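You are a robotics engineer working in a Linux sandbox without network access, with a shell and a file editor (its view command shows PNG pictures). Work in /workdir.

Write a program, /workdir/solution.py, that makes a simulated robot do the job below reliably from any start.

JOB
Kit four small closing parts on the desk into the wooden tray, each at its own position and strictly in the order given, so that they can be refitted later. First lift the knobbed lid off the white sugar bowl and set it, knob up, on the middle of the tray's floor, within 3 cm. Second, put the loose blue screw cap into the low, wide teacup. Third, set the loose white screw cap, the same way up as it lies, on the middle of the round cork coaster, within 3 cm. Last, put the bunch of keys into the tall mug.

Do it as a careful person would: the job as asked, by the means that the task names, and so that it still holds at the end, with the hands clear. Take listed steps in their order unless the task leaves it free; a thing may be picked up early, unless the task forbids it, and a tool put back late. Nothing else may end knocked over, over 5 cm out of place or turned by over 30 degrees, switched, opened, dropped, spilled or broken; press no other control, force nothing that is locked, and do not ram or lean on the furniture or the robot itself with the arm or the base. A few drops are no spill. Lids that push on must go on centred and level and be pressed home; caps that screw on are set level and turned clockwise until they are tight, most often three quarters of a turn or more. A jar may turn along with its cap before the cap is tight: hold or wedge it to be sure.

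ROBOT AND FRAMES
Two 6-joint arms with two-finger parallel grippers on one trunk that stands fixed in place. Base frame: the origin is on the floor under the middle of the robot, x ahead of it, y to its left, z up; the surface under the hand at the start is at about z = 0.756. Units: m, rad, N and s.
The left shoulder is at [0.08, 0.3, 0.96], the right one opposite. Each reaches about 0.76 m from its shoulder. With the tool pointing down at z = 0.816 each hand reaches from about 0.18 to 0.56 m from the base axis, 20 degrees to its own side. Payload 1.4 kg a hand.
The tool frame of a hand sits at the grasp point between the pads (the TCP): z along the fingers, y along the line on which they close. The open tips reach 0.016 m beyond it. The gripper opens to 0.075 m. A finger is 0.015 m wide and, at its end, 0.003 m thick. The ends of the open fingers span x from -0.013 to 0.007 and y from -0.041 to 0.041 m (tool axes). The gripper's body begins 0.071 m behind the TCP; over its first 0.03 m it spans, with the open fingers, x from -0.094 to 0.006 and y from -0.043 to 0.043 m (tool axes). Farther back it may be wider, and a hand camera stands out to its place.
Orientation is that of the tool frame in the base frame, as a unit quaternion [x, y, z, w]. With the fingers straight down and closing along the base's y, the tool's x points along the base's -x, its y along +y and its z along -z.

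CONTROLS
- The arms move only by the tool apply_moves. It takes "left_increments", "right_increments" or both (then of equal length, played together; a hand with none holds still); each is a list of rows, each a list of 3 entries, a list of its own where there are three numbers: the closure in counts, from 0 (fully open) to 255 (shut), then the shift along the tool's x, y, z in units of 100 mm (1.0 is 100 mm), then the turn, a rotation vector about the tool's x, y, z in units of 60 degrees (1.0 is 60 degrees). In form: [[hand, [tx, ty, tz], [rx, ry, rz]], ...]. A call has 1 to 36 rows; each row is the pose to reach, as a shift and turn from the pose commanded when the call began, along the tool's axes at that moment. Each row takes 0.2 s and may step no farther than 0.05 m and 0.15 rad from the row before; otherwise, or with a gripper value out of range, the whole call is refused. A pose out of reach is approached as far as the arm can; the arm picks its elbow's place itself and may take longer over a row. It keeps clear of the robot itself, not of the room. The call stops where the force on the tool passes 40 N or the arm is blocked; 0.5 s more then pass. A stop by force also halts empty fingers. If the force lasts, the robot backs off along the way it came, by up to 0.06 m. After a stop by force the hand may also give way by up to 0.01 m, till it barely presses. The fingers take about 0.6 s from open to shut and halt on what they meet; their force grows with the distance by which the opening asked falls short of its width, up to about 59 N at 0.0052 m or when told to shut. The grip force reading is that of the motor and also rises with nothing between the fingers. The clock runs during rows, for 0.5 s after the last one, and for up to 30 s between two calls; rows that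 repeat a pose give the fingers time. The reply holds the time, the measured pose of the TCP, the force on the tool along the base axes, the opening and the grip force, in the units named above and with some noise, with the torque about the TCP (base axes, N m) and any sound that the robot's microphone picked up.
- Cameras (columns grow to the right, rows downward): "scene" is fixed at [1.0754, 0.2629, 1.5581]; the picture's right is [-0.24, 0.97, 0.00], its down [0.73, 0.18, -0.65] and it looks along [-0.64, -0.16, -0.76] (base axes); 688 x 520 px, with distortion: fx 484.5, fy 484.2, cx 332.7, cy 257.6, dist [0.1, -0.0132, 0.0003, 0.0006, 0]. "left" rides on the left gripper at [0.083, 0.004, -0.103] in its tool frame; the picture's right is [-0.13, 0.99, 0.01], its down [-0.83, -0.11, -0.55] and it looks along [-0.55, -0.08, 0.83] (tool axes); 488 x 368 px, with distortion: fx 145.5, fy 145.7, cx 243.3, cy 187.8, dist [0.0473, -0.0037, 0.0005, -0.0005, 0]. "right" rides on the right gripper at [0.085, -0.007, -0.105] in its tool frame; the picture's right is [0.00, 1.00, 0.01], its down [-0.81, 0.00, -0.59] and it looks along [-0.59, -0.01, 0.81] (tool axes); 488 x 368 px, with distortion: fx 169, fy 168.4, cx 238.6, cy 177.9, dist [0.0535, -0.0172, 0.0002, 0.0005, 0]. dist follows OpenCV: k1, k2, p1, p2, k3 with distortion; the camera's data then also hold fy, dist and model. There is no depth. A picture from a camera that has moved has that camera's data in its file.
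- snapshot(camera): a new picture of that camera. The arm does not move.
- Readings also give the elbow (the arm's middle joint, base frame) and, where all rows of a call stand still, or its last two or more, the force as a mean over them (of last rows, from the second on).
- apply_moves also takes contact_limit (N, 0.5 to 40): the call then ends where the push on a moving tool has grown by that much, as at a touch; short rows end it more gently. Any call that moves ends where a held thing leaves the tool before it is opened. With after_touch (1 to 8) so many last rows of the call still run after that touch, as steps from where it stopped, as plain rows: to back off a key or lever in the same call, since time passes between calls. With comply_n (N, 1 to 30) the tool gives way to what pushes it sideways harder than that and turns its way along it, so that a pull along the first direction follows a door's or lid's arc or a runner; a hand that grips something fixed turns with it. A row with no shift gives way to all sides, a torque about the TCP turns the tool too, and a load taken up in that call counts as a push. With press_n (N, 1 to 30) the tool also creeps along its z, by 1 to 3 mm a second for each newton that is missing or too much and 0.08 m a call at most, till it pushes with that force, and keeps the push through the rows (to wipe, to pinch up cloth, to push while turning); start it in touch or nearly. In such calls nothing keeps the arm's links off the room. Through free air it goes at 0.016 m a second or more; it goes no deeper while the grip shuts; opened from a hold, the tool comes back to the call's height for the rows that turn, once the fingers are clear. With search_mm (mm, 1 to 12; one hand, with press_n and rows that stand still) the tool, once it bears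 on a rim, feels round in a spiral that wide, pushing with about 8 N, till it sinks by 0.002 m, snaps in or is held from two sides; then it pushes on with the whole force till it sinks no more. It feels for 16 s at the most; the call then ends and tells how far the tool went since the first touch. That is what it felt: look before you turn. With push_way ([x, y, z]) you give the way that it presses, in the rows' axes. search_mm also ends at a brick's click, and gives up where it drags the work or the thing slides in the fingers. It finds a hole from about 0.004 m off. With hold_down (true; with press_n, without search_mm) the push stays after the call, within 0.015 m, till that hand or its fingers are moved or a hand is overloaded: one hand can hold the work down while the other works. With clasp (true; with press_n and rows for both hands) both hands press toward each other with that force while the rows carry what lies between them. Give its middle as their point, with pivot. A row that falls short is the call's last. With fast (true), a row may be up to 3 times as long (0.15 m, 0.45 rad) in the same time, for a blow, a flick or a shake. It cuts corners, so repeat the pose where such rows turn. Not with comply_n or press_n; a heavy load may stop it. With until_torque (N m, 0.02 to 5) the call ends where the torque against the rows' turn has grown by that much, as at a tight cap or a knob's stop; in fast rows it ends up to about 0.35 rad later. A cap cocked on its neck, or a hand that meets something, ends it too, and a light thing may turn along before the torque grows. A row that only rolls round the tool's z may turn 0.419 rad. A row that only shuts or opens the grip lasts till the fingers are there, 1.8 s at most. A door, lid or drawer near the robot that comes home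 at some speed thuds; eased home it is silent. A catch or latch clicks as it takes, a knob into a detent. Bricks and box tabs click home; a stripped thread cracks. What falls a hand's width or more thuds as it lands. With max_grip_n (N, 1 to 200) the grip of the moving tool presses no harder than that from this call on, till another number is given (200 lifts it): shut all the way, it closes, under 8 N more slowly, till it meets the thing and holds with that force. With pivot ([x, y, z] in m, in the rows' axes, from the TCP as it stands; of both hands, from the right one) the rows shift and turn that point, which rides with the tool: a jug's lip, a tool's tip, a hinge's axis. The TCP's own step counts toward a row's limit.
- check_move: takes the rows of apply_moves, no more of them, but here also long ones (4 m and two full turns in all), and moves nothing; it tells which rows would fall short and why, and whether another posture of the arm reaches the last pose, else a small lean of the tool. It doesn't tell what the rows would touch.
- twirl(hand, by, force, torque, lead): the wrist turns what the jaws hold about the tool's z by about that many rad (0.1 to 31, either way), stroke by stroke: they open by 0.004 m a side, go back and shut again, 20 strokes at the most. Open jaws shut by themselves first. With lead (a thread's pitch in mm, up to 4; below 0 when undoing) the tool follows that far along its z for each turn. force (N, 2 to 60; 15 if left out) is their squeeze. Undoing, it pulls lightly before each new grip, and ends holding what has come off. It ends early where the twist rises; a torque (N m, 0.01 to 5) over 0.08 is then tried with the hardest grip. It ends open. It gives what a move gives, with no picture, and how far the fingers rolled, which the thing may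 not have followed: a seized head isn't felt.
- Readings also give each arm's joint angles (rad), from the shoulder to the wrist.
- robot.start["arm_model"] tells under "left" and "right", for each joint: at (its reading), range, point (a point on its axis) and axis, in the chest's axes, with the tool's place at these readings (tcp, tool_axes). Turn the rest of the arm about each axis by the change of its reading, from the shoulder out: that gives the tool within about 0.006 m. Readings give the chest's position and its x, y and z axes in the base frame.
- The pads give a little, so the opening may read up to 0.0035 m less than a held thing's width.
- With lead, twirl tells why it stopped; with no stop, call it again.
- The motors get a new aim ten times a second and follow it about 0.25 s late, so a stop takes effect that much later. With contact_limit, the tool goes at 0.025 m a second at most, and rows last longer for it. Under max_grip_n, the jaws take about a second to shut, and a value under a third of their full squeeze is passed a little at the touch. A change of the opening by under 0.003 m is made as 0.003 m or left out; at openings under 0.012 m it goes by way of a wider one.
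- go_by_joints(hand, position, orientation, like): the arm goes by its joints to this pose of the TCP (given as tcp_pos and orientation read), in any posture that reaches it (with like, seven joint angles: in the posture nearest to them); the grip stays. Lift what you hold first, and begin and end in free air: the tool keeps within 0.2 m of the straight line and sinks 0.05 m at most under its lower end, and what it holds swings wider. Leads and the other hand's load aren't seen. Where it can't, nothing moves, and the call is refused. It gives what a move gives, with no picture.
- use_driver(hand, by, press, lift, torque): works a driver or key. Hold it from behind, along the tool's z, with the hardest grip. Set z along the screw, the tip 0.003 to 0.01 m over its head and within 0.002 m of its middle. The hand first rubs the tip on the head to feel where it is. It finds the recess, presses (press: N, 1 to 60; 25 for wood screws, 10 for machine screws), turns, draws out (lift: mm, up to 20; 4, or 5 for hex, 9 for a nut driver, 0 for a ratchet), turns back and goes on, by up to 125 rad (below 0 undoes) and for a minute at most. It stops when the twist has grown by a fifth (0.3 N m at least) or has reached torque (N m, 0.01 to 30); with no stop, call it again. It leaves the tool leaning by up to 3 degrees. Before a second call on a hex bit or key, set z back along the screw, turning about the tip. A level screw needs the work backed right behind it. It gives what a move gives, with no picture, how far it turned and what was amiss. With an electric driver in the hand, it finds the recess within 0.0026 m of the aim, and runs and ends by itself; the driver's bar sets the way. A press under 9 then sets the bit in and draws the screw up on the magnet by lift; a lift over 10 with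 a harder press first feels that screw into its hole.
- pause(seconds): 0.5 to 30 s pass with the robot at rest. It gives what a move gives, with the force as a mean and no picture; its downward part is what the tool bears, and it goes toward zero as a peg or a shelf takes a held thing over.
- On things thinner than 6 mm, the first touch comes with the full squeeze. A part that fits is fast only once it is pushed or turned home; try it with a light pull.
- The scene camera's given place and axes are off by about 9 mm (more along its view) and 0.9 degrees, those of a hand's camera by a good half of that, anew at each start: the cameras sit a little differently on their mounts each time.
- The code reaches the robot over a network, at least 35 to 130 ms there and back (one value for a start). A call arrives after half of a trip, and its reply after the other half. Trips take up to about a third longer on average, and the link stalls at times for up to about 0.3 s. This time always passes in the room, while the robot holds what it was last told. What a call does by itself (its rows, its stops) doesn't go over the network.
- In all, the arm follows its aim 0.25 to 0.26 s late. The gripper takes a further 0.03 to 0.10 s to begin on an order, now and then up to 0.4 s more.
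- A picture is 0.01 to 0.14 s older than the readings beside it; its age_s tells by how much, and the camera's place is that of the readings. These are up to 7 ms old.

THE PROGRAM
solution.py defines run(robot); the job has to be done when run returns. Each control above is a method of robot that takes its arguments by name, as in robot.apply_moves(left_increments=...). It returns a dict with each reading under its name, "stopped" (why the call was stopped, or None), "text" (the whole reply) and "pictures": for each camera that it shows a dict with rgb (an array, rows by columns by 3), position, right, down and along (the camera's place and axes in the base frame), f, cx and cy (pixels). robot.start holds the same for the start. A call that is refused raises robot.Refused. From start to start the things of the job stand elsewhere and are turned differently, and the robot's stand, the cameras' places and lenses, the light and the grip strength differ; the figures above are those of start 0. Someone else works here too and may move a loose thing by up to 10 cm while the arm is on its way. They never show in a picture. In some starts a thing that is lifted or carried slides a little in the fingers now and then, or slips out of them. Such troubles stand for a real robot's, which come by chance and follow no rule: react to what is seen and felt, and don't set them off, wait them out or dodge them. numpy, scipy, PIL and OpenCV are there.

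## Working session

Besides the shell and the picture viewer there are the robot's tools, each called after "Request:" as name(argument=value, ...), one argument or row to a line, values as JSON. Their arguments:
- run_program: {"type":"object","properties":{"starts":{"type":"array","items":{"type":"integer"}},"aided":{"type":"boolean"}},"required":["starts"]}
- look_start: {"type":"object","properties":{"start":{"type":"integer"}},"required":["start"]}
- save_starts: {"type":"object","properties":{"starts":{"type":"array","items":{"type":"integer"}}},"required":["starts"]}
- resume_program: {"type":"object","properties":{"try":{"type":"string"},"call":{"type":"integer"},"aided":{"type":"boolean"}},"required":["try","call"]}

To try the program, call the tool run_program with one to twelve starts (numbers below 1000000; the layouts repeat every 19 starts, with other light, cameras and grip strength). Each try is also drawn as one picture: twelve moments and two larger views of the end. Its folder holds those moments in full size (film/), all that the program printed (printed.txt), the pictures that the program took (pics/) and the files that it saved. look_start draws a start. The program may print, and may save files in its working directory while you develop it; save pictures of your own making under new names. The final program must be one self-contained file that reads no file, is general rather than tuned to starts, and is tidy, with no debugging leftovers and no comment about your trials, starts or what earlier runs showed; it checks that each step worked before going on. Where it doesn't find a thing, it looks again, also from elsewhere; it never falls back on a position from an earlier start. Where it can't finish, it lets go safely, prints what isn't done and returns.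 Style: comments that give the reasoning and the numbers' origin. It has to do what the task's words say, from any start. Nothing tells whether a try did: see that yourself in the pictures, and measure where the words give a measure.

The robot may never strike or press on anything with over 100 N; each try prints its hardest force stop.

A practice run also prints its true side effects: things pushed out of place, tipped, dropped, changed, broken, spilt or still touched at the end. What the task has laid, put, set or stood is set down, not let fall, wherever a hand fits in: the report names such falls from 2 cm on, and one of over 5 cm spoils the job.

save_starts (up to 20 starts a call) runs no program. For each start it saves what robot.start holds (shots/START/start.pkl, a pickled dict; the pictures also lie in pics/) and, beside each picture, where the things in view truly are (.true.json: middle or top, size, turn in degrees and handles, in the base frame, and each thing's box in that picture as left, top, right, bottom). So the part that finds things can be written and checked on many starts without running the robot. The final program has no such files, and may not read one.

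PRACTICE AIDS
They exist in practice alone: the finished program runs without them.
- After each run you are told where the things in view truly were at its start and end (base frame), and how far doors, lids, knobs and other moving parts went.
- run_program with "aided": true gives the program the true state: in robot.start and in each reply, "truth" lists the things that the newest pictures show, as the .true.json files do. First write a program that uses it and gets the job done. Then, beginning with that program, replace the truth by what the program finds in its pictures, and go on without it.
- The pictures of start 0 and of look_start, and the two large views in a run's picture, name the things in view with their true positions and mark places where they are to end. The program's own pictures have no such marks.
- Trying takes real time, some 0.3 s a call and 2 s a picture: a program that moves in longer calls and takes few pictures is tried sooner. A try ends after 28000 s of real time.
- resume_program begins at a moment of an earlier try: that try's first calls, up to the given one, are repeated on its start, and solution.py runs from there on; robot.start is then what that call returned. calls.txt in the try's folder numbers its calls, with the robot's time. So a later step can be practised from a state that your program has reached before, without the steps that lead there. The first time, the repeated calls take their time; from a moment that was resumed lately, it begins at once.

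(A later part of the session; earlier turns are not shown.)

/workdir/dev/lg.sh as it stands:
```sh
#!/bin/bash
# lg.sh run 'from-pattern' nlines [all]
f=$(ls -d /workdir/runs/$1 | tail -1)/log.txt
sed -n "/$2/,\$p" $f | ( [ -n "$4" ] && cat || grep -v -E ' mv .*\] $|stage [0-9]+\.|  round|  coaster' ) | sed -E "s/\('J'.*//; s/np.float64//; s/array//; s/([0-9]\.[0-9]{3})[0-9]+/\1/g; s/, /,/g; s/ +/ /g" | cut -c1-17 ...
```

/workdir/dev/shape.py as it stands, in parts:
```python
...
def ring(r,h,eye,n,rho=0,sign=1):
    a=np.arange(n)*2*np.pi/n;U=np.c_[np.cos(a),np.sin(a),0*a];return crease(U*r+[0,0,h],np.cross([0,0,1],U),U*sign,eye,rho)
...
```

Request:
run_program(
  starts=[0,5,15],
  aided=true,
)

```text
start 0: the program ran to its end; ended at 94 s after 87 calls; force stops 0; side effects: none; picture: runs/033_start0/film.png
truly, at the start (base frame, m): sugar bowl lid middle [0.479, 0.268, 0.832], turned 44.0 degrees; wooden tray middle [0.593, 0.041, 0.787], turned -132.0 degrees; bottle cap middle [0.34, 0.068, 0.763], turned 143.0 degrees; teacup middle [0.477, -0.043, 0.796], turned 138.0 degrees; bottle cap middle [0.573, 0.34, 0.763], turned 136.0 degrees; coaster middle [0.634, 0.192, 0.768], turned 138.0 degrees; bunch of keys middle [0.362, 0.151, 0.759], turned 9.0 degrees; mug middle [0.718, 0.103, 0.812], turned 138.0 degrees; sugar bowl middle [0.479, 0.268, 0.788], turned 150.0 degrees; used glass middle [0.499, -0.287, 0.806], turned 170.0 degrees; crumpled tissue middle [0.409, -0.382, 0.767]; crumpled tissue middle [0.427, -0.183, 0.769]; leftover water bottle middle [0.544, -0.415, 0.862], turned -120.0 degrees; bottle cap middle [0.544, -0.415, 0.965], turned -120.0 degrees; crumpled tissue middle [0.232, -0.417, 0.767]; empty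 drink can middle [0.673, -0.431, 0.818], turned -94.0 degrees
truly, at the end (base frame, m): sugar bowl lid middle [0.479, 0.268, 0.832], turned 44.0 degrees; wooden tray middle [0.593, 0.041, 0.787], turned -132.0 degrees; bottle cap middle [0.34, 0.068, 0.763], turned 143.0 degrees; teacup middle [0.477, -0.043, 0.796], turned 138.0 degrees; bottle cap middle [0.573, 0.34, 0.763], turned 136.0 degrees; coaster middle [0.634, 0.192, 0.768], turned 138.0 degrees; bunch of keys middle [0.433, 0.159, 0.759], turned -15.0 degrees; mug middle [0.718, 0.103, 0.812], turned 138.0 degrees; sugar bowl middle [0.479, 0.268, 0.788], turned 150.0 degrees; crumpled tissue middle [0.232, -0.417, 0.767]; bottle cap middle [0.544, -0.415, 0.965], turned -120.0 degrees; crumpled tissue middle [0.409, -0.382, 0.767]; crumpled tissue middle [0.427, -0.183, 0.769]; used glass middle [0.499, -0.287, 0.806], turned 170.0 degrees; leftover water bottle middle [0.544, -0.415, 0.862], turned -120.0 degrees; teaspoon middle [0.792, 0.302, 0.763], turned 144.0 degrees
(-0.026, -0.0015) the fingers missed the keys 0.0
moved [14. -1.  0. -2.  0.]
(-0.022, -0.0015) lean 0 gap 0.0245 0.0245
moved [  7.  -5.   0. 348.   0.]
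(-0.003, -0.0015) the left arm was stopped: stopped in row 3 (left hand): the held thing left the tool; the commanded pose is now the measured one 0.0357
moved [-1. -6.  0. -2.  0.]

start 5: the program crashed; ended at 29 s after 14 calls; force stops 0; side effects: none; picture: runs/033_start5/film.png
truly, at the start (base frame, m): sugar bowl lid middle [0.479, 0.273, 0.833], turned 176.0 degrees; wooden tray middle [0.594, 0.061, 0.788], turned -129.0 degrees; bottle cap middle [0.325, 0.095, 0.764], turned 146.0 degrees; teacup middle [0.48, -0.027, 0.797], turned 141.0 degrees; bottle cap middle [0.554, 0.382, 0.764], turned 145.0 degrees; coaster middle [0.628, 0.214, 0.769], turned 141.0 degrees; bunch of keys middle [0.367, 0.165, 0.76], turned 13.0 degrees; mug middle [0.716, 0.129, 0.813], turned 141.0 degrees; sugar bowl middle [0.479, 0.273, 0.789], turned 130.0 degrees; crumpled tissue middle [0.427, -0.369, 0.768]; used glass middle [0.533, -0.276, 0.807], turned 148.0 degrees; crumpled tissue middle [0.437, -0.169, 0.77]; leftover water bottle middle [0.575, -0.394, 0.863], turned -124.0 degrees; crumpled tissue middle [0.252, -0.411, 0.768]; bottle cap middle [0.575, -0.394, 0.966], turned -124.0 degrees; empty water bottle middle [0.642, -0.507, 0.863], turned 101.0 degrees
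truly, at the end (base frame, m): sugar bowl lid middle [0.479, 0.273, 0.833], turned 176.0 degrees; wooden tray middle [0.594, 0.061, 0.788], turned -129.0 degrees; bottle cap middle [0.325, 0.095, 0.764], turned 146.0 degrees; teacup middle [0.48, -0.027, 0.797], turned 141.0 degrees; bottle cap middle [0.554, 0.382, 0.764], turned 145.0 degrees; coaster middle [0.628, 0.214, 0.769], turned 141.0 degrees; bunch of keys middle [0.41, 0.223, 0.76], turned 16.0 degrees; mug middle [0.716, 0.129, 0.813], turned 141.0 degrees; sugar bowl middle [0.479, 0.273, 0.789], turned 130.0 degrees; crumpled tissue middle [0.252, -0.411, 0.768]; crumpled tissue middle [0.427, -0.369, 0.768]; bottle cap middle [0.575, -0.394, 0.966], turned -124.0 degrees; crumpled tissue middle [0.437, -0.169, 0.77]; used glass middle [0.533, -0.276, 0.807], turned 148.0 degrees; leftover water bottle middle [0.575, -0.394, 0.863], turned -124.0 degrees; crumpled tissue middle [0.294, -0.595, 0.768]
Traceback (most recent call last):
  File "/workdir/dev/x1.py", line 13, in run
    job.pick_up('keys',g);print(spot,'lean',round(np.degrees(g.hold.lean)),'gap',job.load.gap,arm.gap);ims.append(job.snap(arm).rgb)
    ~~~~~~~~~~~^^^^^^^^^^
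  File "/workdir/dev/sol.py", line 1697, in pick_up
    part, arm = PARTS[name], self.arms[grip.hold.side]
                                       ^^^^^^^^^
AttributeError: 'NoneType' object has no attribute 'hold'

start 15: the program ran to its end; ended at 119 s after 113 calls; force stops 0; side effects: none; picture: runs/033_start15/film.png
truly, at the start (base frame, m): sugar bowl lid middle [0.484, 0.233, 0.83], turned 26.0 degrees; wooden tray middle [0.577, -0.014, 0.785], turned -137.0 degrees; bottle cap middle [0.329, 0.041, 0.761], turned 131.0 degrees; teacup middle [0.453, -0.085, 0.794], turned 133.0 degrees; bottle cap middle [0.601, 0.294, 0.761], turned 127.0 degrees; coaster middle [0.633, 0.133, 0.766], turned 133.0 degrees; bunch of keys middle [0.369, 0.151, 0.758], turned 173.0 degrees; mug middle [0.708, 0.036, 0.811], turned 133.0 degrees; used glass middle [0.452, -0.34, 0.804], turned -170.0 degrees; crumpled tissue middle [0.389, -0.219, 0.767]; sugar bowl middle [0.484, 0.233, 0.787], turned 140.0 degrees; crumpled tissue middle [0.352, -0.415, 0.765]; leftover water bottle middle [0.502, -0.46, 0.861], turned -130.0 degrees; bottle cap middle [0.502, -0.46, 0.964], turned -130.0 degrees; empty drink can middle [0.615, -0.506, 0.809], turned -124.0 degrees; empty water bottle middle [0.517, -0.603, 0.861], turned 150.0 degrees
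truly, at the end (base frame, m): sugar bowl lid middle [0.484, 0.233, 0.83], turned 26.0 degrees; wooden tray middle [0.577, -0.014, 0.785], turned -137.0 degrees; bottle cap middle [0.329, 0.041, 0.761], turned 131.0 degrees; teacup middle [0.453, -0.085, 0.794], turned 133.0 degrees; bottle cap middle [0.601, 0.294, 0.761], turned 127.0 degrees; coaster middle [0.633, 0.133, 0.766], turned 133.0 degrees; bunch of keys middle [0.345, 0.159, 0.758], turned -170.0 degrees; mug middle [0.708, 0.036, 0.811], turned 133.0 degrees; sugar bowl middle [0.484, 0.233, 0.787], turned 140.0 degrees; bottle cap middle [0.502, -0.46, 0.964], turned -130.0 degrees; crumpled tissue middle [0.389, -0.219, 0.767]; used glass middle [0.452, -0.34, 0.804], turned -170.0 degrees; crumpled tissue middle [0.352, -0.415, 0.765]; crumpled tissue middle [0.172, -0.432, 0.765]; leftover water bottle middle [0.502, -0.46, 0.861], turned -130.0 degrees; teaspoon middle [0.773, 0.181, 0.761], turned 133.0 degrees
(-0.026, -0.0015) lean 10 gap 0.0247 0.0247
moved [-4.  1.  0. -4.  0.]
(-0.022, -0.0015) lean 10 gap 0.0252 0.025
moved [-8.  3.  0. -6.  0.]
(-0.003, -0.0015) lean 10 gap 0.0432 0.0432
moved [-12.   2.   0.  26.   0.]
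```

```bash
cd /workdir; python3 -c "
import cv2,numpy as np
cv2.imwrite('v/a.png',np.vstack([cv2.imread(f'runs/033_start{s}/ring.png')[:,:1200] for s in (0,15)]))"; dev/lg.sh 033_start0 'DOWN' 4 all; grep -c thud runs/033_start*/log.txt
```

```text
 49 DOWN keys lean 0 head -2 at [390.2,169.6,768.8] desk [754.6]
 51 mv l 4 t40.9 at [382.6,171.1,771.4] lag [3.9,3.0,-2.1,-2.0,0.8,-3.4] gap 0.0 F [0.6,-0.7,0.5] 
 52 mv l 2 t42.1 at [382.6,171.2,771.4] lag [3.9,3.0,-2.1,-2.0,0.7,-3.4] gap 0.012 F [1.0,0.6,1.9] 
 54 mv l 7 t44.0 at [379.1,173.3,812.3] lag [-4.1,-14.0,-0.2,3.5,-2.1,7.1] gap 0.012 F [1.4,-1.6,-1.4] 
runs/033_start0/log.txt:0
runs/033_start15/log.txt:0
runs/033_start5/log.txt:0
```

View /workdir/v/a.png

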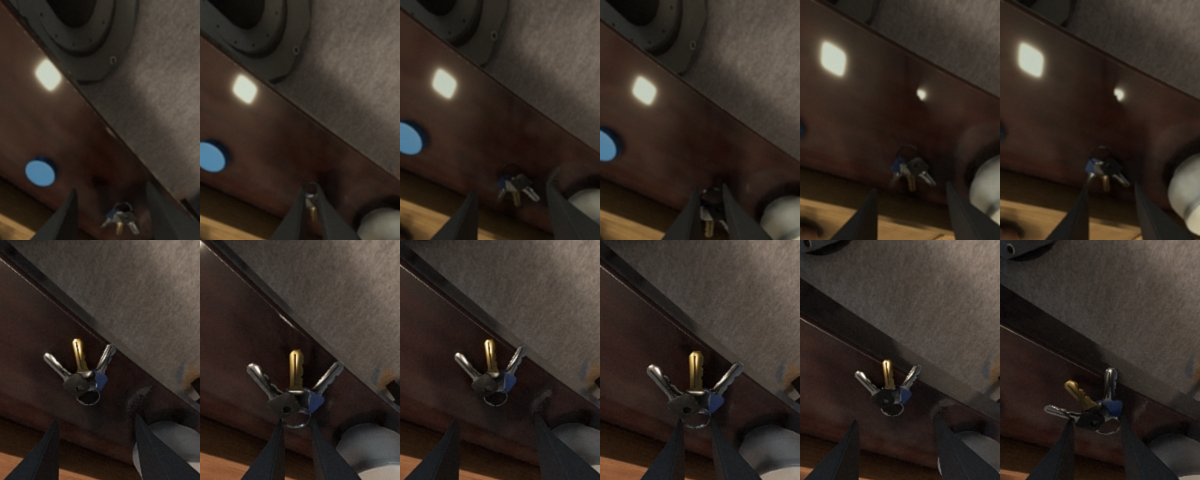

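```bash
cd /workdir && ls && wc -l src/* && cat build.sh && cat src/p1*
```

```text
build.sh
dev
final.py
pics
runs
shots
solution.py
src
src_bak1
src_bak2
src_bak3
start0
tab.py
v
  219 src/p1_geometry.py
  249 src/p2_shapes.py
  329 src/p3_seeing.py
  329 src/p4_finding.py
  257 src/p5_planning.py
  131 src/p6_moving.py
  332 src/p7_job.py
 1846 total
#!/bin/bash
# dev build: dev/sol.py keeps the note() hooks; final.py has them stripped
cd /workdir; cat src/p?_*.py > dev/sol.py; printf '\ndef note(*a): pass\n' >> dev/sol.py
cat src/p?_*.py | grep -v '^ *note(' > final.py
"""Kit the sugar bowl's lid, two screw caps and a bunch of keys into the wooden tray.

Seeing:   outlines of the tray and the crockery are fitted to the edges in every picture. One
          Kalman filter holds the things' places together with the errors of the scene camera
          and of the arms' readings, so each picture also tells where the hand truly is.
Planning: the goals lie near the end of the arms' reach, so the tool has to lean. Grips and
          releases are chosen from many leans against a height map of all that was seen. Where
          no one grip suits both ends, the part is set down on the way and taken anew.
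Doing:    look, grip, check the grip, look again, set down, and check by sight; a part that was
          moved, missed or lost is searched for and taken again.

Units are m, rad and N unless a name says otherwise. Poses are 4 x 4 matrices in the base frame.
"""
import contextlib
import copy
import functools
import itertools
from collections import namedtuple

import cv2
import numpy as np
from numpy.linalg import inv, norm
from scipy.spatial.transform import Rotation

# ------------------------------------------------------------------------------------ geometry

X, Y, Z = np.eye(3)


def unit(v):
    return v / np.maximum(norm(v, axis=-1, keepdims=True), 1e-12)


def rotation(vector):
    return Rotation.from_rotvec(vector).as_matrix()


def rotation_vector(matrix):
    return Rotation.from_matrix(matrix).as_rotvec()


def about(axis, angle):
    return rotation(np.multiply.outer(angle, axis))


def pose(axes, place):
    result = np.zeros(np.broadcast_shapes(np.shape(axes)[:-2], np.shape(place)[:-1]) + (4, 4))
    result[..., :3, :3], result[..., :3, 3], result[..., 3, 3] = axes, place, 1
    return result


def shifted(frame, shift):
    return pose(frame[..., :3, :3], frame[..., :3, 3] + shift)


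def nudged(frame, change):
    """The pose turned about its own origin by change[:3] and shifted by change[3:]."""
    return pose(rotation(change[..., :3]) @ frame[..., :3, :3], frame[..., :3, 3] + change[..., 3:])


def difference(a, b):
    """The change that nudges pose b onto pose a."""
    turn = rotation_vector(a[..., :3, :3] @ np.swapaxes(b[..., :3, :3], -1, -2))
    return np.concatenate([turn, a[..., :3, 3] - b[..., :3, 3]], -1)


def apply(frame, points):
    """Points taken from a frame (or from each of a stack of frames) into its parent."""
    place = frame[:3, 3] if frame.ndim == 2 else frame[:, None, :3, 3]
    return np.asarray(points) @ np.swapaxes(frame[..., :3, :3], -1, -2) + place


def combinations(*values):
    return [v.ravel() for v in np.meshgrid(*values, indexing="ij")]


def circle(radius, height, count):
    angle = np.arange(count) * 2 * np.pi / count
    return np.c_[radius * np.cos(angle), radius * np.sin(angle), np.full(count, height)]


def disc(radius_cells):
    return cv2.getStructuringElement(cv2.MORPH_ELLIPSE, (2 * radius_cells + 1,) * 2)


def sample(image, where, how=cv2.INTER_LINEAR):
    """The image's values at a two-dimensional array of (column, row) places."""
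    return cv2.remap(image, where.astype(np.float32), None, how, borderMode=cv2.BORDER_REPLICATE)


# ------------------------------------------------------------------------------------ the arms

# Link sizes as robot.start["arm_model"] gives them. Angles here have the right arm's signs for
# both arms, and the fifth is counted from the straight wrist.
SIDES = ("left", "right")
ARM_AXIS = {"left": np.array([0.06, 0.3, 0.96]), "right": np.array([0.06, -0.3, 0.96])}
SHOULDER, UPPER_ARM, FOREARM, WRIST_LINK = 0.02, 0.264, 0.2523, 0.074
STRAIGHT_ELBOW = 0.2402
WRIST_TO_TCP = np.array([0.0442, 0, 0.166])
LEAST_BEND = 0.15   # the elbow is kept this far from straight
LONGEST = np.sqrt(UPPER_ARM ** 2 + FOREARM ** 2 + 2 * UPPER_ARM * FOREARM * np.cos(LEAST_BEND))
JOINT_LOW = np.array([-1.6, -0.9, 0.0, -1.5, -1.4, -2.03])   # a little inside the given ranges
JOINT_HIGH = np.array([1.6, 2.0, 2.9, 1.5, 1.4, 2.03])


def arm_points(side, joints):
    """Shoulder, elbow, fourth joint and wrist centre."""
    q1, q2, q3, q4 = np.moveaxis(joints, -1, 0)[:4]
    outward = np.stack([np.cos(q1), np.sin(q1), np.zeros_like(q1)], -1)
    points = [ARM_AXIS[side] + SHOULDER * outward]
    for length, slope in ((UPPER_ARM, q2), (FOREARM, q2 + q3 - STRAIGHT_ELBOW),
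                          (WRIST_LINK, q2 + q3 + q4)):
        slope = np.asarray(slope)[..., None]
        points.append(points[-1] + length * (np.sin(slope) * outward + np.cos(slope) * Z))
    return points


def tool_pose(side, joints):
    q1, q2, q3, q4, q5, q6 = np.moveaxis(joints, -1, 0)
    axes = about(Z, q1) @ about(Y, q2 + q3 + q4) @ about(X, q5) @ about(Z, q6)
    return pose(axes, arm_points(side, joints)[-1] + axes @ WRIST_TO_TCP)


def solve_arm(side, tool):
    """Joint angles for tool poses, and the room (m) left to the nearest limit; below 0 if none."""
    axes = tool[..., :3, :3]
    wrist = tool[..., :3, 3] - axes @ WRIST_TO_TCP - ARM_AXIS[side]
    q1 = np.arctan2(wrist[..., 1], wrist[..., 0])
    local = about(Z, -q1) @ axes
    slope = np.arctan2(local[..., 0, 2], local[..., 2, 2]) % (2 * np.pi)
    q5 = -np.arcsin(np.clip(local[..., 1, 2], -1, 1))
    q6 = np.arctan2(local[..., 1, 0], local[..., 1, 1])
    out = norm(wrist[..., :2], axis=-1) - SHOULDER - WRIST_LINK * np.sin(slope)
    up = wrist[..., 2] - WRIST_LINK * np.cos(slope)
    span = np.hypot(out, up)
    bend = np.arccos(np.clip((np.minimum(span, LONGEST) ** 2 - UPPER_ARM ** 2 - FOREARM ** 2)
                             / (2 * UPPER_ARM * FOREARM), -1, 1))
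    q2 = np.arctan2(out, up) - np.arctan2(FOREARM * np.sin(bend),
                                          UPPER_ARM + FOREARM * np.cos(bend))
    q3 = bend + STRAIGHT_ELBOW
    joints = np.stack([q1, q2, q3, slope - q2 - q3, q5, q6], -1)
    turn_left = np.minimum(joints - JOINT_LOW, JOINT_HIGH - joints).min(-1)
    room = np.minimum(LONGEST - span, 0.15 * turn_left)   # a radian counts as a hand's length
    return np.clip(joints, JOINT_LOW, JOINT_HIGH), room


def sag(joints):
    """How far each joint gives under the arm's weight, unseen by its motor.

    The lever arms follow from the posture; the factors are measured with the hand cameras.
    """
    _, q2, q3, q4, q5, _ = np.moveaxis(joints, -1, 0)
    give = np.zeros_like(joints)
    give[..., 1] = 0.0059 * np.sin(q2) + 0.0035 * np.sin(q2 + q3 - STRAIGHT_ELBOW)
    give[..., 3] = 0.009 * np.sin(q2 + q3 + q4) - 0.003
    give[..., 4] = 0.011 * np.sin(q5) * np.cos(q2 + q3 + q4)
    return give


def heading_to(side, place):
    offset = np.asarray(place)[..., :2] - ARM_AXIS[side][:2]
    return np.arctan2(offset[..., 1], offset[..., 0])


def leaning(heading, lean, roll=0.0):
    """Tool axes that lean from straight down toward a heading; unrolled, the jaws close level."""
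    return about(Z, heading) @ about(Y, np.pi - lean) @ about(Z, roll)


# The hand in tool axes: the given figures, filled in from pictures of the gripper. Of a finger,
# y counts outward from its pad.
FULL_GAP = 0.075
FINGER = np.array([[-0.072, 0.003, -0.058], [-0.011, 0.000, 0.016],
                   [-0.072, 0.020, -0.058], [-0.011, 0.003, 0.016],
                   [0.008, 0.003, -0.058], [0.0075, 0.000, 0.016],
                   [0.008, 0.023, -0.058], [0.0075, 0.003, 0.016]])
FINGER_OUTER_EDGE = np.array([[7.9, 1.9, 11.0], [8.1, 6.2, -14.4], [8.4, 7.1, -17.9],
                              [8.4, 21.4, -52.1]]) / 1000
FINGER_INNER_EDGE = np.array([[-6.9, -0.1, 11.2], [-17.0, -0.2, -0.2],
                              [-34.8, 0.9, -20.5], [-45.9, 1.7, -32.4]]) / 1000


def block(low, high):
    return np.array(list(itertools.product(*zip(low, high))), float)


def gripper_blocks(gap):
    """Corners of the two fingers, their two slides, the body's plate and its motor."""
    half = [FINGER, block([-0.095, -0.02, -0.071], [0.008, 0.024, -0.058])]
    moving = [(part + gap / 2 * Y) * [1, sign, 1] for part in half for sign in (-1, 1)]
    return moving + [block([-0.09, -0.048, -0.092], [0.002, 0.048, -0.071]),
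                     block([-0.075, -0.031, -0.16], [-0.013, 0.031, -0.092])]


def rear_blocks(mount):
    """Corners of the wrist, the camera's bracket and its housing, which lies behind the lens."""
    return [block([-0.089, -0.045, -0.24], [0.001, 0.045, -0.15]),
            block([-0.013, -0.006, -0.126], [0.085, 0.006, -0.114]),
            apply(mount, block([-0.018, -0.012, -0.032], [0.018, 0.012, -0.002]))]


def fill(corners, spacing):
    """A lattice of points through a block, about that far apart."""
    points = corners.reshape(2, 2, 2, 3)
    for axis in range(3):
        low, high = np.take(points, 0, axis), np.take(points, 1, axis)
        count = int(norm(high - low, axis=-1).mean() / spacing) + 2
        points = np.linspace(low, high, count, axis=axis)
    return points.reshape(-1, 3)


def hand_points(gap, mount):
    """Points of the fingers and of the rest of the hand."""
    blocks = gripper_blocks(gap) + rear_blocks(mount)
    spacings = (0.009, 0.009, 0.02, 0.02, 0.025, 0.04, 0.05, 0.015, 0.015)
    parts = [fill(corners, spacing) for corners, spacing in zip(blocks, spacings)]
    return np.vstack(parts[:2]), np.vstack(parts[2:])
```

```bash
cd /workdir && cat src/p6*
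```

```text
# -------------------------------------------------------------------------------------- moving

ROW_SHIFT, ROW_TURN = 0.03, 0.12   # a calm pace, well inside a row's limits of 0.05 and 0.15
ROWS_PER_CALL = 36
LEAD_LIMIT = np.repeat([0.05, 0.016], 3)


class Setback(Exception):
    """Something didn't go as planned; the step may be tried again."""


def in_rows(way):
    """Poses along a way (a function of fractions from 0 to 1), one for each row."""
    for count in itertools.count(1):
        poses = way(np.linspace(0, 1, count + 1)[:, None])
        turn, shift = norm(difference(poses[1:], poses[:-1]).reshape(-1, 2, 3), axis=2).max(0)
        if turn <= ROW_TURN and shift <= ROW_SHIFT:
            return list(poses[1:])


def straight_way(a, b):
    return in_rows(lambda part: nudged(a, part * difference(b, a)))


def joint_way(side, a, b):
    """The way on which all joints turn evenly; it never leaves their ranges."""
    start, end = solve_arm(side, a)[0], solve_arm(side, b)[0]
    return in_rows(lambda part: tool_pose(side, start + part * (end - start)))


def lowest_clear_way(side, start, end, is_clear):
    """Up, across and down again, no higher than needed: what slips then falls least far."""
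    for rise in np.arange(0, 0.2, 0.015):
        level = min(start[2, 3], end[2, 3]) + rise
        stops = [start] + [shifted(p, max(level - p[2, 3], 0) * Z) for p in (start, end)] + [end]
        legs = [(a, b) for a, b in zip(stops, stops[1:]) if spread_of(a, b) > 0] or [(start, end)]
        way = np.array([start] + [p for a, b in legs for p in joint_way(side, a, b)])
        if is_clear(np.concatenate([way[1:], nudged(way[:-1], difference(way[1:], way[:-1]) / 2)])):
            break
    return list(way[1:])


class Arm:
    """One arm; poses are as it reads them."""

    def __init__(self, robot, side):
        self.robot, self.side, self.reply = robot, side, robot.start
        self.commanded = self.read   # rows count from here, not from where the arm has got to
        self.lead = np.zeros(6)      # how far the command has to run ahead, against friction
        self.opening = FULL_GAP
        self.given_mount = self.mount = inv(self.read) @ View(robot.start["pictures"][side]).given
        self.calibrated = False

    @property
    def read(self):
        return pose(Rotation.from_quat(self.reply[self.side + "_orientation"]).as_matrix(),
                    self.reply[self.side + "_tcp_pos"])

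    @property
    def gap(self):
        return self.reply[self.side + "_finger_gap"]

    def follow(self, poses, **options):
        counts = round(255 * (1 - self.opening / FULL_GAP))
        poses = straight_way(self.commanded, poses[0]) + poses[1:]
        # Far beyond its limits the arm would take another posture and sweep the desk on the way.
        if solve_arm(self.side, np.array(poses))[1].min() < -0.025:
            self.lead[:] = 0
            raise Setback(f"the {self.side} arm can't reach its pose")
        for first in range(0, len(poses), ROWS_PER_CALL):
            part = np.array(poses[first:first + ROWS_PER_CALL])
            rows = [[counts, (step[:3, 3] / 0.1).tolist(),
                     (rotation_vector(step[:3, :3]) / np.radians(60)).tolist()]
                    for step in inv(self.commanded) @ part]
            try:
                self.reply = self.robot.apply_moves(**{self.side + "_increments": rows}, **options)
            except self.robot.Refused as refusal:
                raise Setback(f"a move of the {self.side} arm was refused: {refusal}") from refusal
            self.commanded = self.read if self.reply["stopped"] else part[-1]
            note("move", self, len(rows))
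            if self.reply["stopped"]:
                self.lead[:] = 0
                raise Setback(f"the {self.side} arm was stopped: {self.reply['stopped']}")

    def travel(self, way):
        self.lead[:] = 0
        self.follow(way)

    def set_jaws(self, opening, rest_rows=1, **options):
        self.opening = min(opening, FULL_GAP)
        self.follow([self.commanded] * (1 + rest_rows), **options)

    def home_in(self, target, tries=1):
        """Go straight to a pose and make up for what friction holds back; gives the miss left."""
        for _ in range(tries):
            self.follow([nudged(target, self.lead)])
            miss = difference(target, self.read)
            if norm(miss[3:]) < 0.0012 and norm(miss[:3]) < 0.015:
                break
            # Friction accounts for about 0.006; the limit keeps a blocked hand's push light.
            self.lead = np.clip(self.lead + miss, -LEAD_LIMIT, LEAD_LIMIT)
        return miss[3:]

    def lower_to(self, target):
        """Come down on a pose in shrinking stages, so that the last ones need no correction."""
        height = self.read[2, 3] - target[2, 3]
        for stage, tries in ((height, 3), (0.04, 2), (0.022, 3), (0.011, 2), (0.005, 1), (0, 2)):
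            if stage <= height:
                miss = self.home_in(shifted(target, stage * Z), tries)
                note("stage", stage, miss)
                if miss[2] < -0.007 and self.home_in(shifted(target, stage * Z), 2)[2] < -0.007:
                    break   # more than friction holds it up
        return self.read[2, 3] - target[2, 3]

    def rise(self, height):
        """Straight up, as far as the joints allow."""
        way = [shifted(self.read, h * Z) for h in np.arange(0.008, height + 0.008, 0.008)]
        self.travel([self.read] + [p for p in way if solve_arm(self.side, p)[1] > -0.005])

    def blocks(self, belief):
        """Corners of the hand's and the links' blocks, as they truly stand."""
        tool = belief.true_tool(self.side, self.read)
        joints = arm_points(self.side, solve_arm(self.side, tool)[0])
        aside = unit(np.cross(Z, joints[0] - ARM_AXIS[self.side]))
        beam = block([0, -0.04, -0.04], [1, 0.04, 0.04])
        links = [a + beam @ [b - a, aside, unit(np.cross(b - a, aside))]
                 for a, b in zip(joints, joints[1:])]
        hand = gripper_blocks(self.gap) + rear_blocks(self.mount)
        return links + [apply(tool, part) for part in hand]
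```

```bash
cd /workdir && cat src/p7*
```

```text
# ------------------------------------------------------------------------------------- the job

ATTEMPTS = 8
WELL_PLACED = 0.026   # the task's 0.03, less what the pictures may be off
STEPS = {"lid": "the lid on the middle of the tray", "blue cap": "the blue cap into the teacup",
         "white cap": "the white cap on the coaster", "keys": "the keys into the mug"}

# held: the part's pose in the tool.    origin: the tool's pose when it took the part.
Load = namedtuple("Load", "name arm held gap origin")


class Job:
    def __init__(self, robot):
        self.robot = robot
        self.arms = {side: Arm(robot, side) for side in SIDES}
        self.sight = Sight()
        self.load = None        # the part that is in a hand
        self.dropped_in = set()  # parts let go of inside their cups, where they hardly show

    @property
    def belief(self):
        return self.sight.belief

    # --- looking

    def snap(self, arm=None):
        camera = arm.side if arm else "scene"
        view = View(self.robot.snapshot(camera=camera)["pictures"][camera])
        if arm:
            view.side, view.tool = arm.side, view.given @ inv(arm.given_mount)
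        return view

    def take_in(self, view, wanted):
        """Blank out the robot and its load in a view, and pass the rest to the sight."""
        if view.side:
            view.mount = self.arms[view.side].mount
        camera = view.camera(self.belief)
        for side, arm in self.arms.items():
            tool = self.belief.true_tool(side, view.tool if side == view.side else arm.read)
            blocks = ([apply(tool, part) for part in gripper_blocks(arm.gap)] if side == view.side
                      else arm.blocks(self.belief))
            if self.load and self.load.arm is arm:
                hull = PARTS[self.load.name].hull
                corners = block(hull.min(0), hull.max(0) + 0.006 * Z)
                blocks.append(apply(tool @ self.load.held, corners))
            for corners in blocks:
                view.cover(camera, corners)
        note("before", self, view, wanted)
        seen = self.sight.take_in(view, set(wanted))
        note("view", self, view, wanted, seen)
        return seen

    def sees(self, arm, name):
        """Whether a thing shows. The hand's own picture best tells where it is from the hand."""
        seen = self.take_in(self.snap(), ())
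        seen |= self.take_in(self.snap(arm), {name} - seen)
        return name in seen or name in self.take_in(self.snap(), {name})

    def look_down_on(self, arm, place, height, roll=0.0):
        """Bring a hand's camera over a place, or as near as the arm reaches."""
        heading = heading_to(arm.side, place)
        out = np.clip(norm(place[:2] - ARM_AXIS[arm.side][:2]), 0.3, 0.56)
        level = self.belief["desk"][0] + height
        tcp = ARM_AXIS[arm.side] * [1, 1, 0] + about(Z, heading) @ [out, 0, level]
        tools = pose(leaning(heading, np.radians(np.arange(5, 61, 5)), roll), tcp)
        self.travel(arm, tools[np.minimum(solve_arm(arm.side, tools)[1], 0.015).argmax()])

    def calibrate(self, arm):
        """Views of the tray at three rolls give the camera's seat and the joints' errors."""
        middle = self.belief["tray"][:2]
        place = middle + 0.16 * unit(ARM_AXIS[arm.side][:2] - middle)
        arm.set_jaws(FULL_GAP)
        views = []
        for roll in np.radians([-55, 55, 0, -30, 30]):
            self.look_down_on(arm, place, 0.2, roll)
            views.append(self.snap(arm))
            if len(views) >= 3 and (mount := fit_mount(views, arm.given_mount)) is not None:
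                arm.mount = mount
                break
        else:
            self.belief.loosen(arm.side + " seat", [0.005] * 6)
        note("mount", arm)
        for view in views:
            self.take_in(view, ())
        arm.calibrated = True

    def search(self, names):
        """Look for things by the scene camera, then from over each half of the tray and of the
        desk before it, until all have shown. Gives those that haven't."""
        everything = set(SHAPES) - self.dropped_in | set(names)
        missing = set(names) - self.take_in(self.snap(), everything)
        if "tray" not in self.belief.found:
            raise Setback("the tray isn't in sight")
        for spot in tray_places(self.belief, (0, -0.2, 0.2, 0.13, -0.13), (0.22, 0.22, 0.22, 0, 0)):
            if missing:
                arm = self.nearest_arm(spot)
                self.make_ready(arm)
                arm.set_jaws(FULL_GAP)
                self.look_down_on(arm, spot, 0.14)
                missing -= self.take_in(self.snap(arm), missing)
        return missing

    def shows_in_cup(self, name):
        """Look into a part's cup by the scene camera and, failing that, from above it."""
        cup = PARTS[name].goal
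        view = self.snap()
        if cup in self.take_in(view, {cup}) and lies_in_cup(self.belief, view, name, cup):
            return True
        place = thing_pose(self.belief, cup)[:3, 3]
        arm = self.nearest_arm(place)
        self.make_ready(arm)
        # Rolled a quarter turn, the camera rides beside the fingers instead of behind them.
        beside = about(Z, heading_to(arm.side, place)) @ [0.04, -0.05, 0]
        self.look_down_on(arm, place + beside, 0.2, np.pi / 2)
        view = self.snap(arm)
        return cup in self.take_in(view, {cup}) and lies_in_cup(self.belief, view, name, cup)

    # --- moving about

    def nearest_arm(self, place):
        return self.arms[min(SIDES, key=lambda side: norm(place[:2] - ARM_AXIS[side][:2]))]

    def true_tool(self, arm):
        return self.belief.true_tool(arm.side, arm.read)

    def travel(self, arm, tool):
        points = np.vstack(hand_points(max(arm.gap, arm.opening), arm.mount))
        if self.load and self.load.arm is arm:
            points = np.vstack([points, apply(self.load.held, PARTS[self.load.name].hull)])
        obstacles = Obstacles(self.belief)
        # Where an end of the way is tight itself, the way can be no roomier.
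        need = max(obstacles.clearance(np.array([self.true_tool(arm), tool]), points).min(), 0.006)

        def is_clear(poses):
            return obstacles.clearance(self.belief.true_tool(arm.side, poses), points).min() >= need

        end = self.belief.read_tool(arm.side, tool)
        arm.travel(lowest_clear_way(arm.side, arm.read, end, is_clear))

    def park(self, arm):
        """Draw the hand back, high over the desk and out of the scene camera's way."""
        rest = pose(leaning(0, np.radians(15)), ARM_AXIS[arm.side] + [0.22, 0, 0.06])
        if spread_of(arm.read, rest) > 0.03:
            up = shifted(arm.read, max(self.belief["desk"][0] + 0.2 - arm.read[2, 3], 0) * Z)
            arm.travel(joint_way(arm.side, arm.read, up) + joint_way(arm.side, up, rest))

    def park_all(self, but=None):
        for arm in self.arms.values():
            if arm is not but:
                self.park(arm)

    def make_ready(self, arm):
        self.park_all(but=arm)
        if not arm.calibrated:
            self.calibrate(arm)

    # --- handling the parts

    def hover_over(self, name):
        """Bring a hand over the part until its picture confirms the plan: a grip and a stopover."""
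        hull = PARTS[name].hull
        for _ in range(5):
            planner = Planner(self.belief, name, self.arms)
            transfer = planner.transfer()
            if transfer is None:
                raise Setback(f"no hand can take the {name} to the {PARTS[name].goal}")
            _, grip, stopover = transfer
            note("grip", name, grip._replace(cost=transfer.cost), stopover)
            arm = self.arms[grip.hold.side]
            self.make_ready(arm)
            arm.opening = LOOK_GAP
            self.travel(arm, shifted(grip.tool, HOVER * Z))
            if not self.sees(arm, name):
                raise Setback(f"the {name} went out of sight")
            now = Planner(self.belief, name, self.arms)
            moved = abs(apply(now.thing, hull) - apply(planner.thing, hull)).max()
            if moved < 0.012 and (grip := now.grip(grip.hold)):
                if stopover is not None or now.release(arm.side, inv(grip.tool) @ now.thing):
                    return grip, stopover
        raise Setback(f"the {name} didn't stay in place")

    def pick_up(self, name, grip):
        part, arm = PARTS[name], self.arms[grip.hold.side]
        arm.opening = grip.gap
        if arm.lower_to(self.belief.read_tool(arm.side, grip.tool)) > 0.007:
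            raise Setback(f"the fingers met something over the {name}")
        note("down", self, arm, name)
        arm.set_jaws(0, 3, max_grip_n=part.force)
        if not 0.5 * part.width < arm.gap < part.width + 0.005:
            raise Setback(f"the fingers missed the {name}")
        held = inv(self.true_tool(arm)) @ thing_pose(self.belief, name)
        held[1, 3] -= apply(held, [*grip.hold.spot, np.mean(part.band)])[1]   # the jaws centre it
        self.load = Load(name, arm, held, arm.gap, grip.tool)
        self.belief.found.discard(name)
        arm.rise(HOVER)
        self.check_load()

    def check_load(self):
        if self.load.arm.gap < 0.4 * self.load.gap:
            raise Setback(f"the {self.load.name} slipped out")

    def deliver(self):
        """Carry the load over its goal, and let go once pictures from there confirm the goal."""
        name, arm, held, *_ = self.load
        goal = PARTS[name].goal
        planned = None
        for _ in range(5):
            release = Planner(self.belief, name, self.arms).release(arm.side, held)
            note("release", name, release)
            if release is None:
                self.set_aside(self.load.origin)
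                raise Setback(f"the {goal} is out of the {arm.side} hand's reach")
            hover = shifted(release.tool, release.hover * Z)
            self.travel(arm, hover)
            self.check_load()
            if planned is not None and spread_of(hover, planned) < 0.025:
                return self.let_go(release.tool, release.hover, goal in CUPS)
            planned = hover
            if not self.sees(arm, goal):
                self.park(arm)   # the hand and its load may hide the goal from both cameras
                if not self.sees(arm, goal):
                    raise Setback(f"the {goal} went out of sight")
        raise Setback(f"the {goal} didn't stay in place")

    def set_aside(self, tool):
        """Set the load down short of its goal."""
        self.travel(self.load.arm, shifted(tool, HOVER * Z))
        self.check_load()
        self.let_go(tool, HOVER, False)

    def let_go(self, tool, way_up, in_cup):
        name, arm, held, gap, _ = self.load
        # On a flat goal, aim a little low: the soft arm then sets the part down with a light touch.
        aim = shifted(tool, 0 if in_cup else -0.001 * Z)
        short = arm.lower_to(self.belief.read_tool(arm.side, aim))
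        self.check_load()
        if short > 0.015:
            raise Setback(f"the {name} met something on the way down")
        note("down", self, arm, name)
        for _ in range(4):
            arm.set_jaws(gap + 0.002 + LET_GO, 3)   # the pads give by about 0.002
            if not in_cup or arm.gap > arm.opening - 0.0015:
                break
            # The fingers are wedged against the cup and would lift it: open them higher up.
            arm.set_jaws(gap - 0.002, 3)
            arm.rise(0.008)
        self.load = None
        if in_cup:
            self.dropped_in.add(name)
        else:
            thing = self.true_tool(arm) @ held
            self.belief.rest(name, thing[:3, 3] - self.belief["desk"] * Z,
                             np.arctan2(thing[1, 0], thing[0, 0]))
        note("down", self, arm, name)
        arm.rise(way_up)

    def recover(self):
        """After a setback: free the fingers unless they still hold their part, and back off."""
        if self.load and self.load.arm.gap < 0.4 * self.load.gap:
            self.load = None
        for arm in self.arms.values():
            if arm.opening == 0 and not self.load:
                arm.set_jaws(arm.gap + 0.012)
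            if arm.read[2, 3] < self.belief["desk"][0] + 0.15:
                arm.rise(HOVER)

    def is_in_place(self, name):
        """Whether, with the hands drawn back, the pictures show this step done."""
        self.park_all()
        goal = PARTS[name].goal
        if name in self.dropped_in and self.shows_in_cup(name):
            return True
        missing = self.search({name, goal})
        # A cup's wall can hide a part: one that was let go of there and is nowhere else is inside.
        hidden = missing == {name} and goal in CUPS
        if hidden and (name in self.dropped_in or self.shows_in_cup(name)):
            off = 0
        elif missing:
            raise Setback(f"the {' and the '.join(missing)} can't be found")
        else:
            off = norm(self.belief[name][:2] - self.belief[goal][:2])
        note("off", name, off)
        if goal in CUPS and off < SHAPES[goal].rim[0]:
            self.belief.found.discard(name)
            self.dropped_in.add(name)
            return True
        self.dropped_in.discard(name)
        return off < WELL_PLACED

    def advance(self, name):
        """True if the part is in its place. If not, take it there or to a stopover."""
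        stopover = None
        if not self.load:
            if self.is_in_place(name):
                return True
            grip, stopover = self.hover_over(name)
            self.pick_up(name, grip)
        if stopover is None:
            self.deliver()
        else:
            self.set_aside(stopover)
        return False

    def attempt(self, action, *arguments):
        """The action's result; on a setback, tell of it, back off and give False."""
        try:
            return action(*arguments)
        except Setback as setback:
            print(f"Setback: {setback}.")
        with contextlib.suppress(Setback):
            self.recover()
        return False

    def do_step(self, name):
        """Work on one part until it is seen in its place; False if the attempts run out."""
        if any(self.attempt(self.advance, name) for _ in range(ATTEMPTS)):
            return True
        if self.load:
            self.attempt(self.set_aside, self.load.origin)
            return False
        return self.attempt(self.is_in_place, name)


def run(robot):
    job = Job(robot)
    # The order is strict, so a step that fails ends the job.
    done = list(itertools.takewhile(job.do_step, STEPS))
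    # Later work or somebody else may have undone an earlier step.
    done = [name for name in done if name == "keys" or job.do_step(name)]
    job.attempt(job.park_all)
    undone = [text for name, text in STEPS.items() if name not in done]
    print("Not done: " + "; ".join(undone) + "." if undone else "All four parts are kitted.")
```

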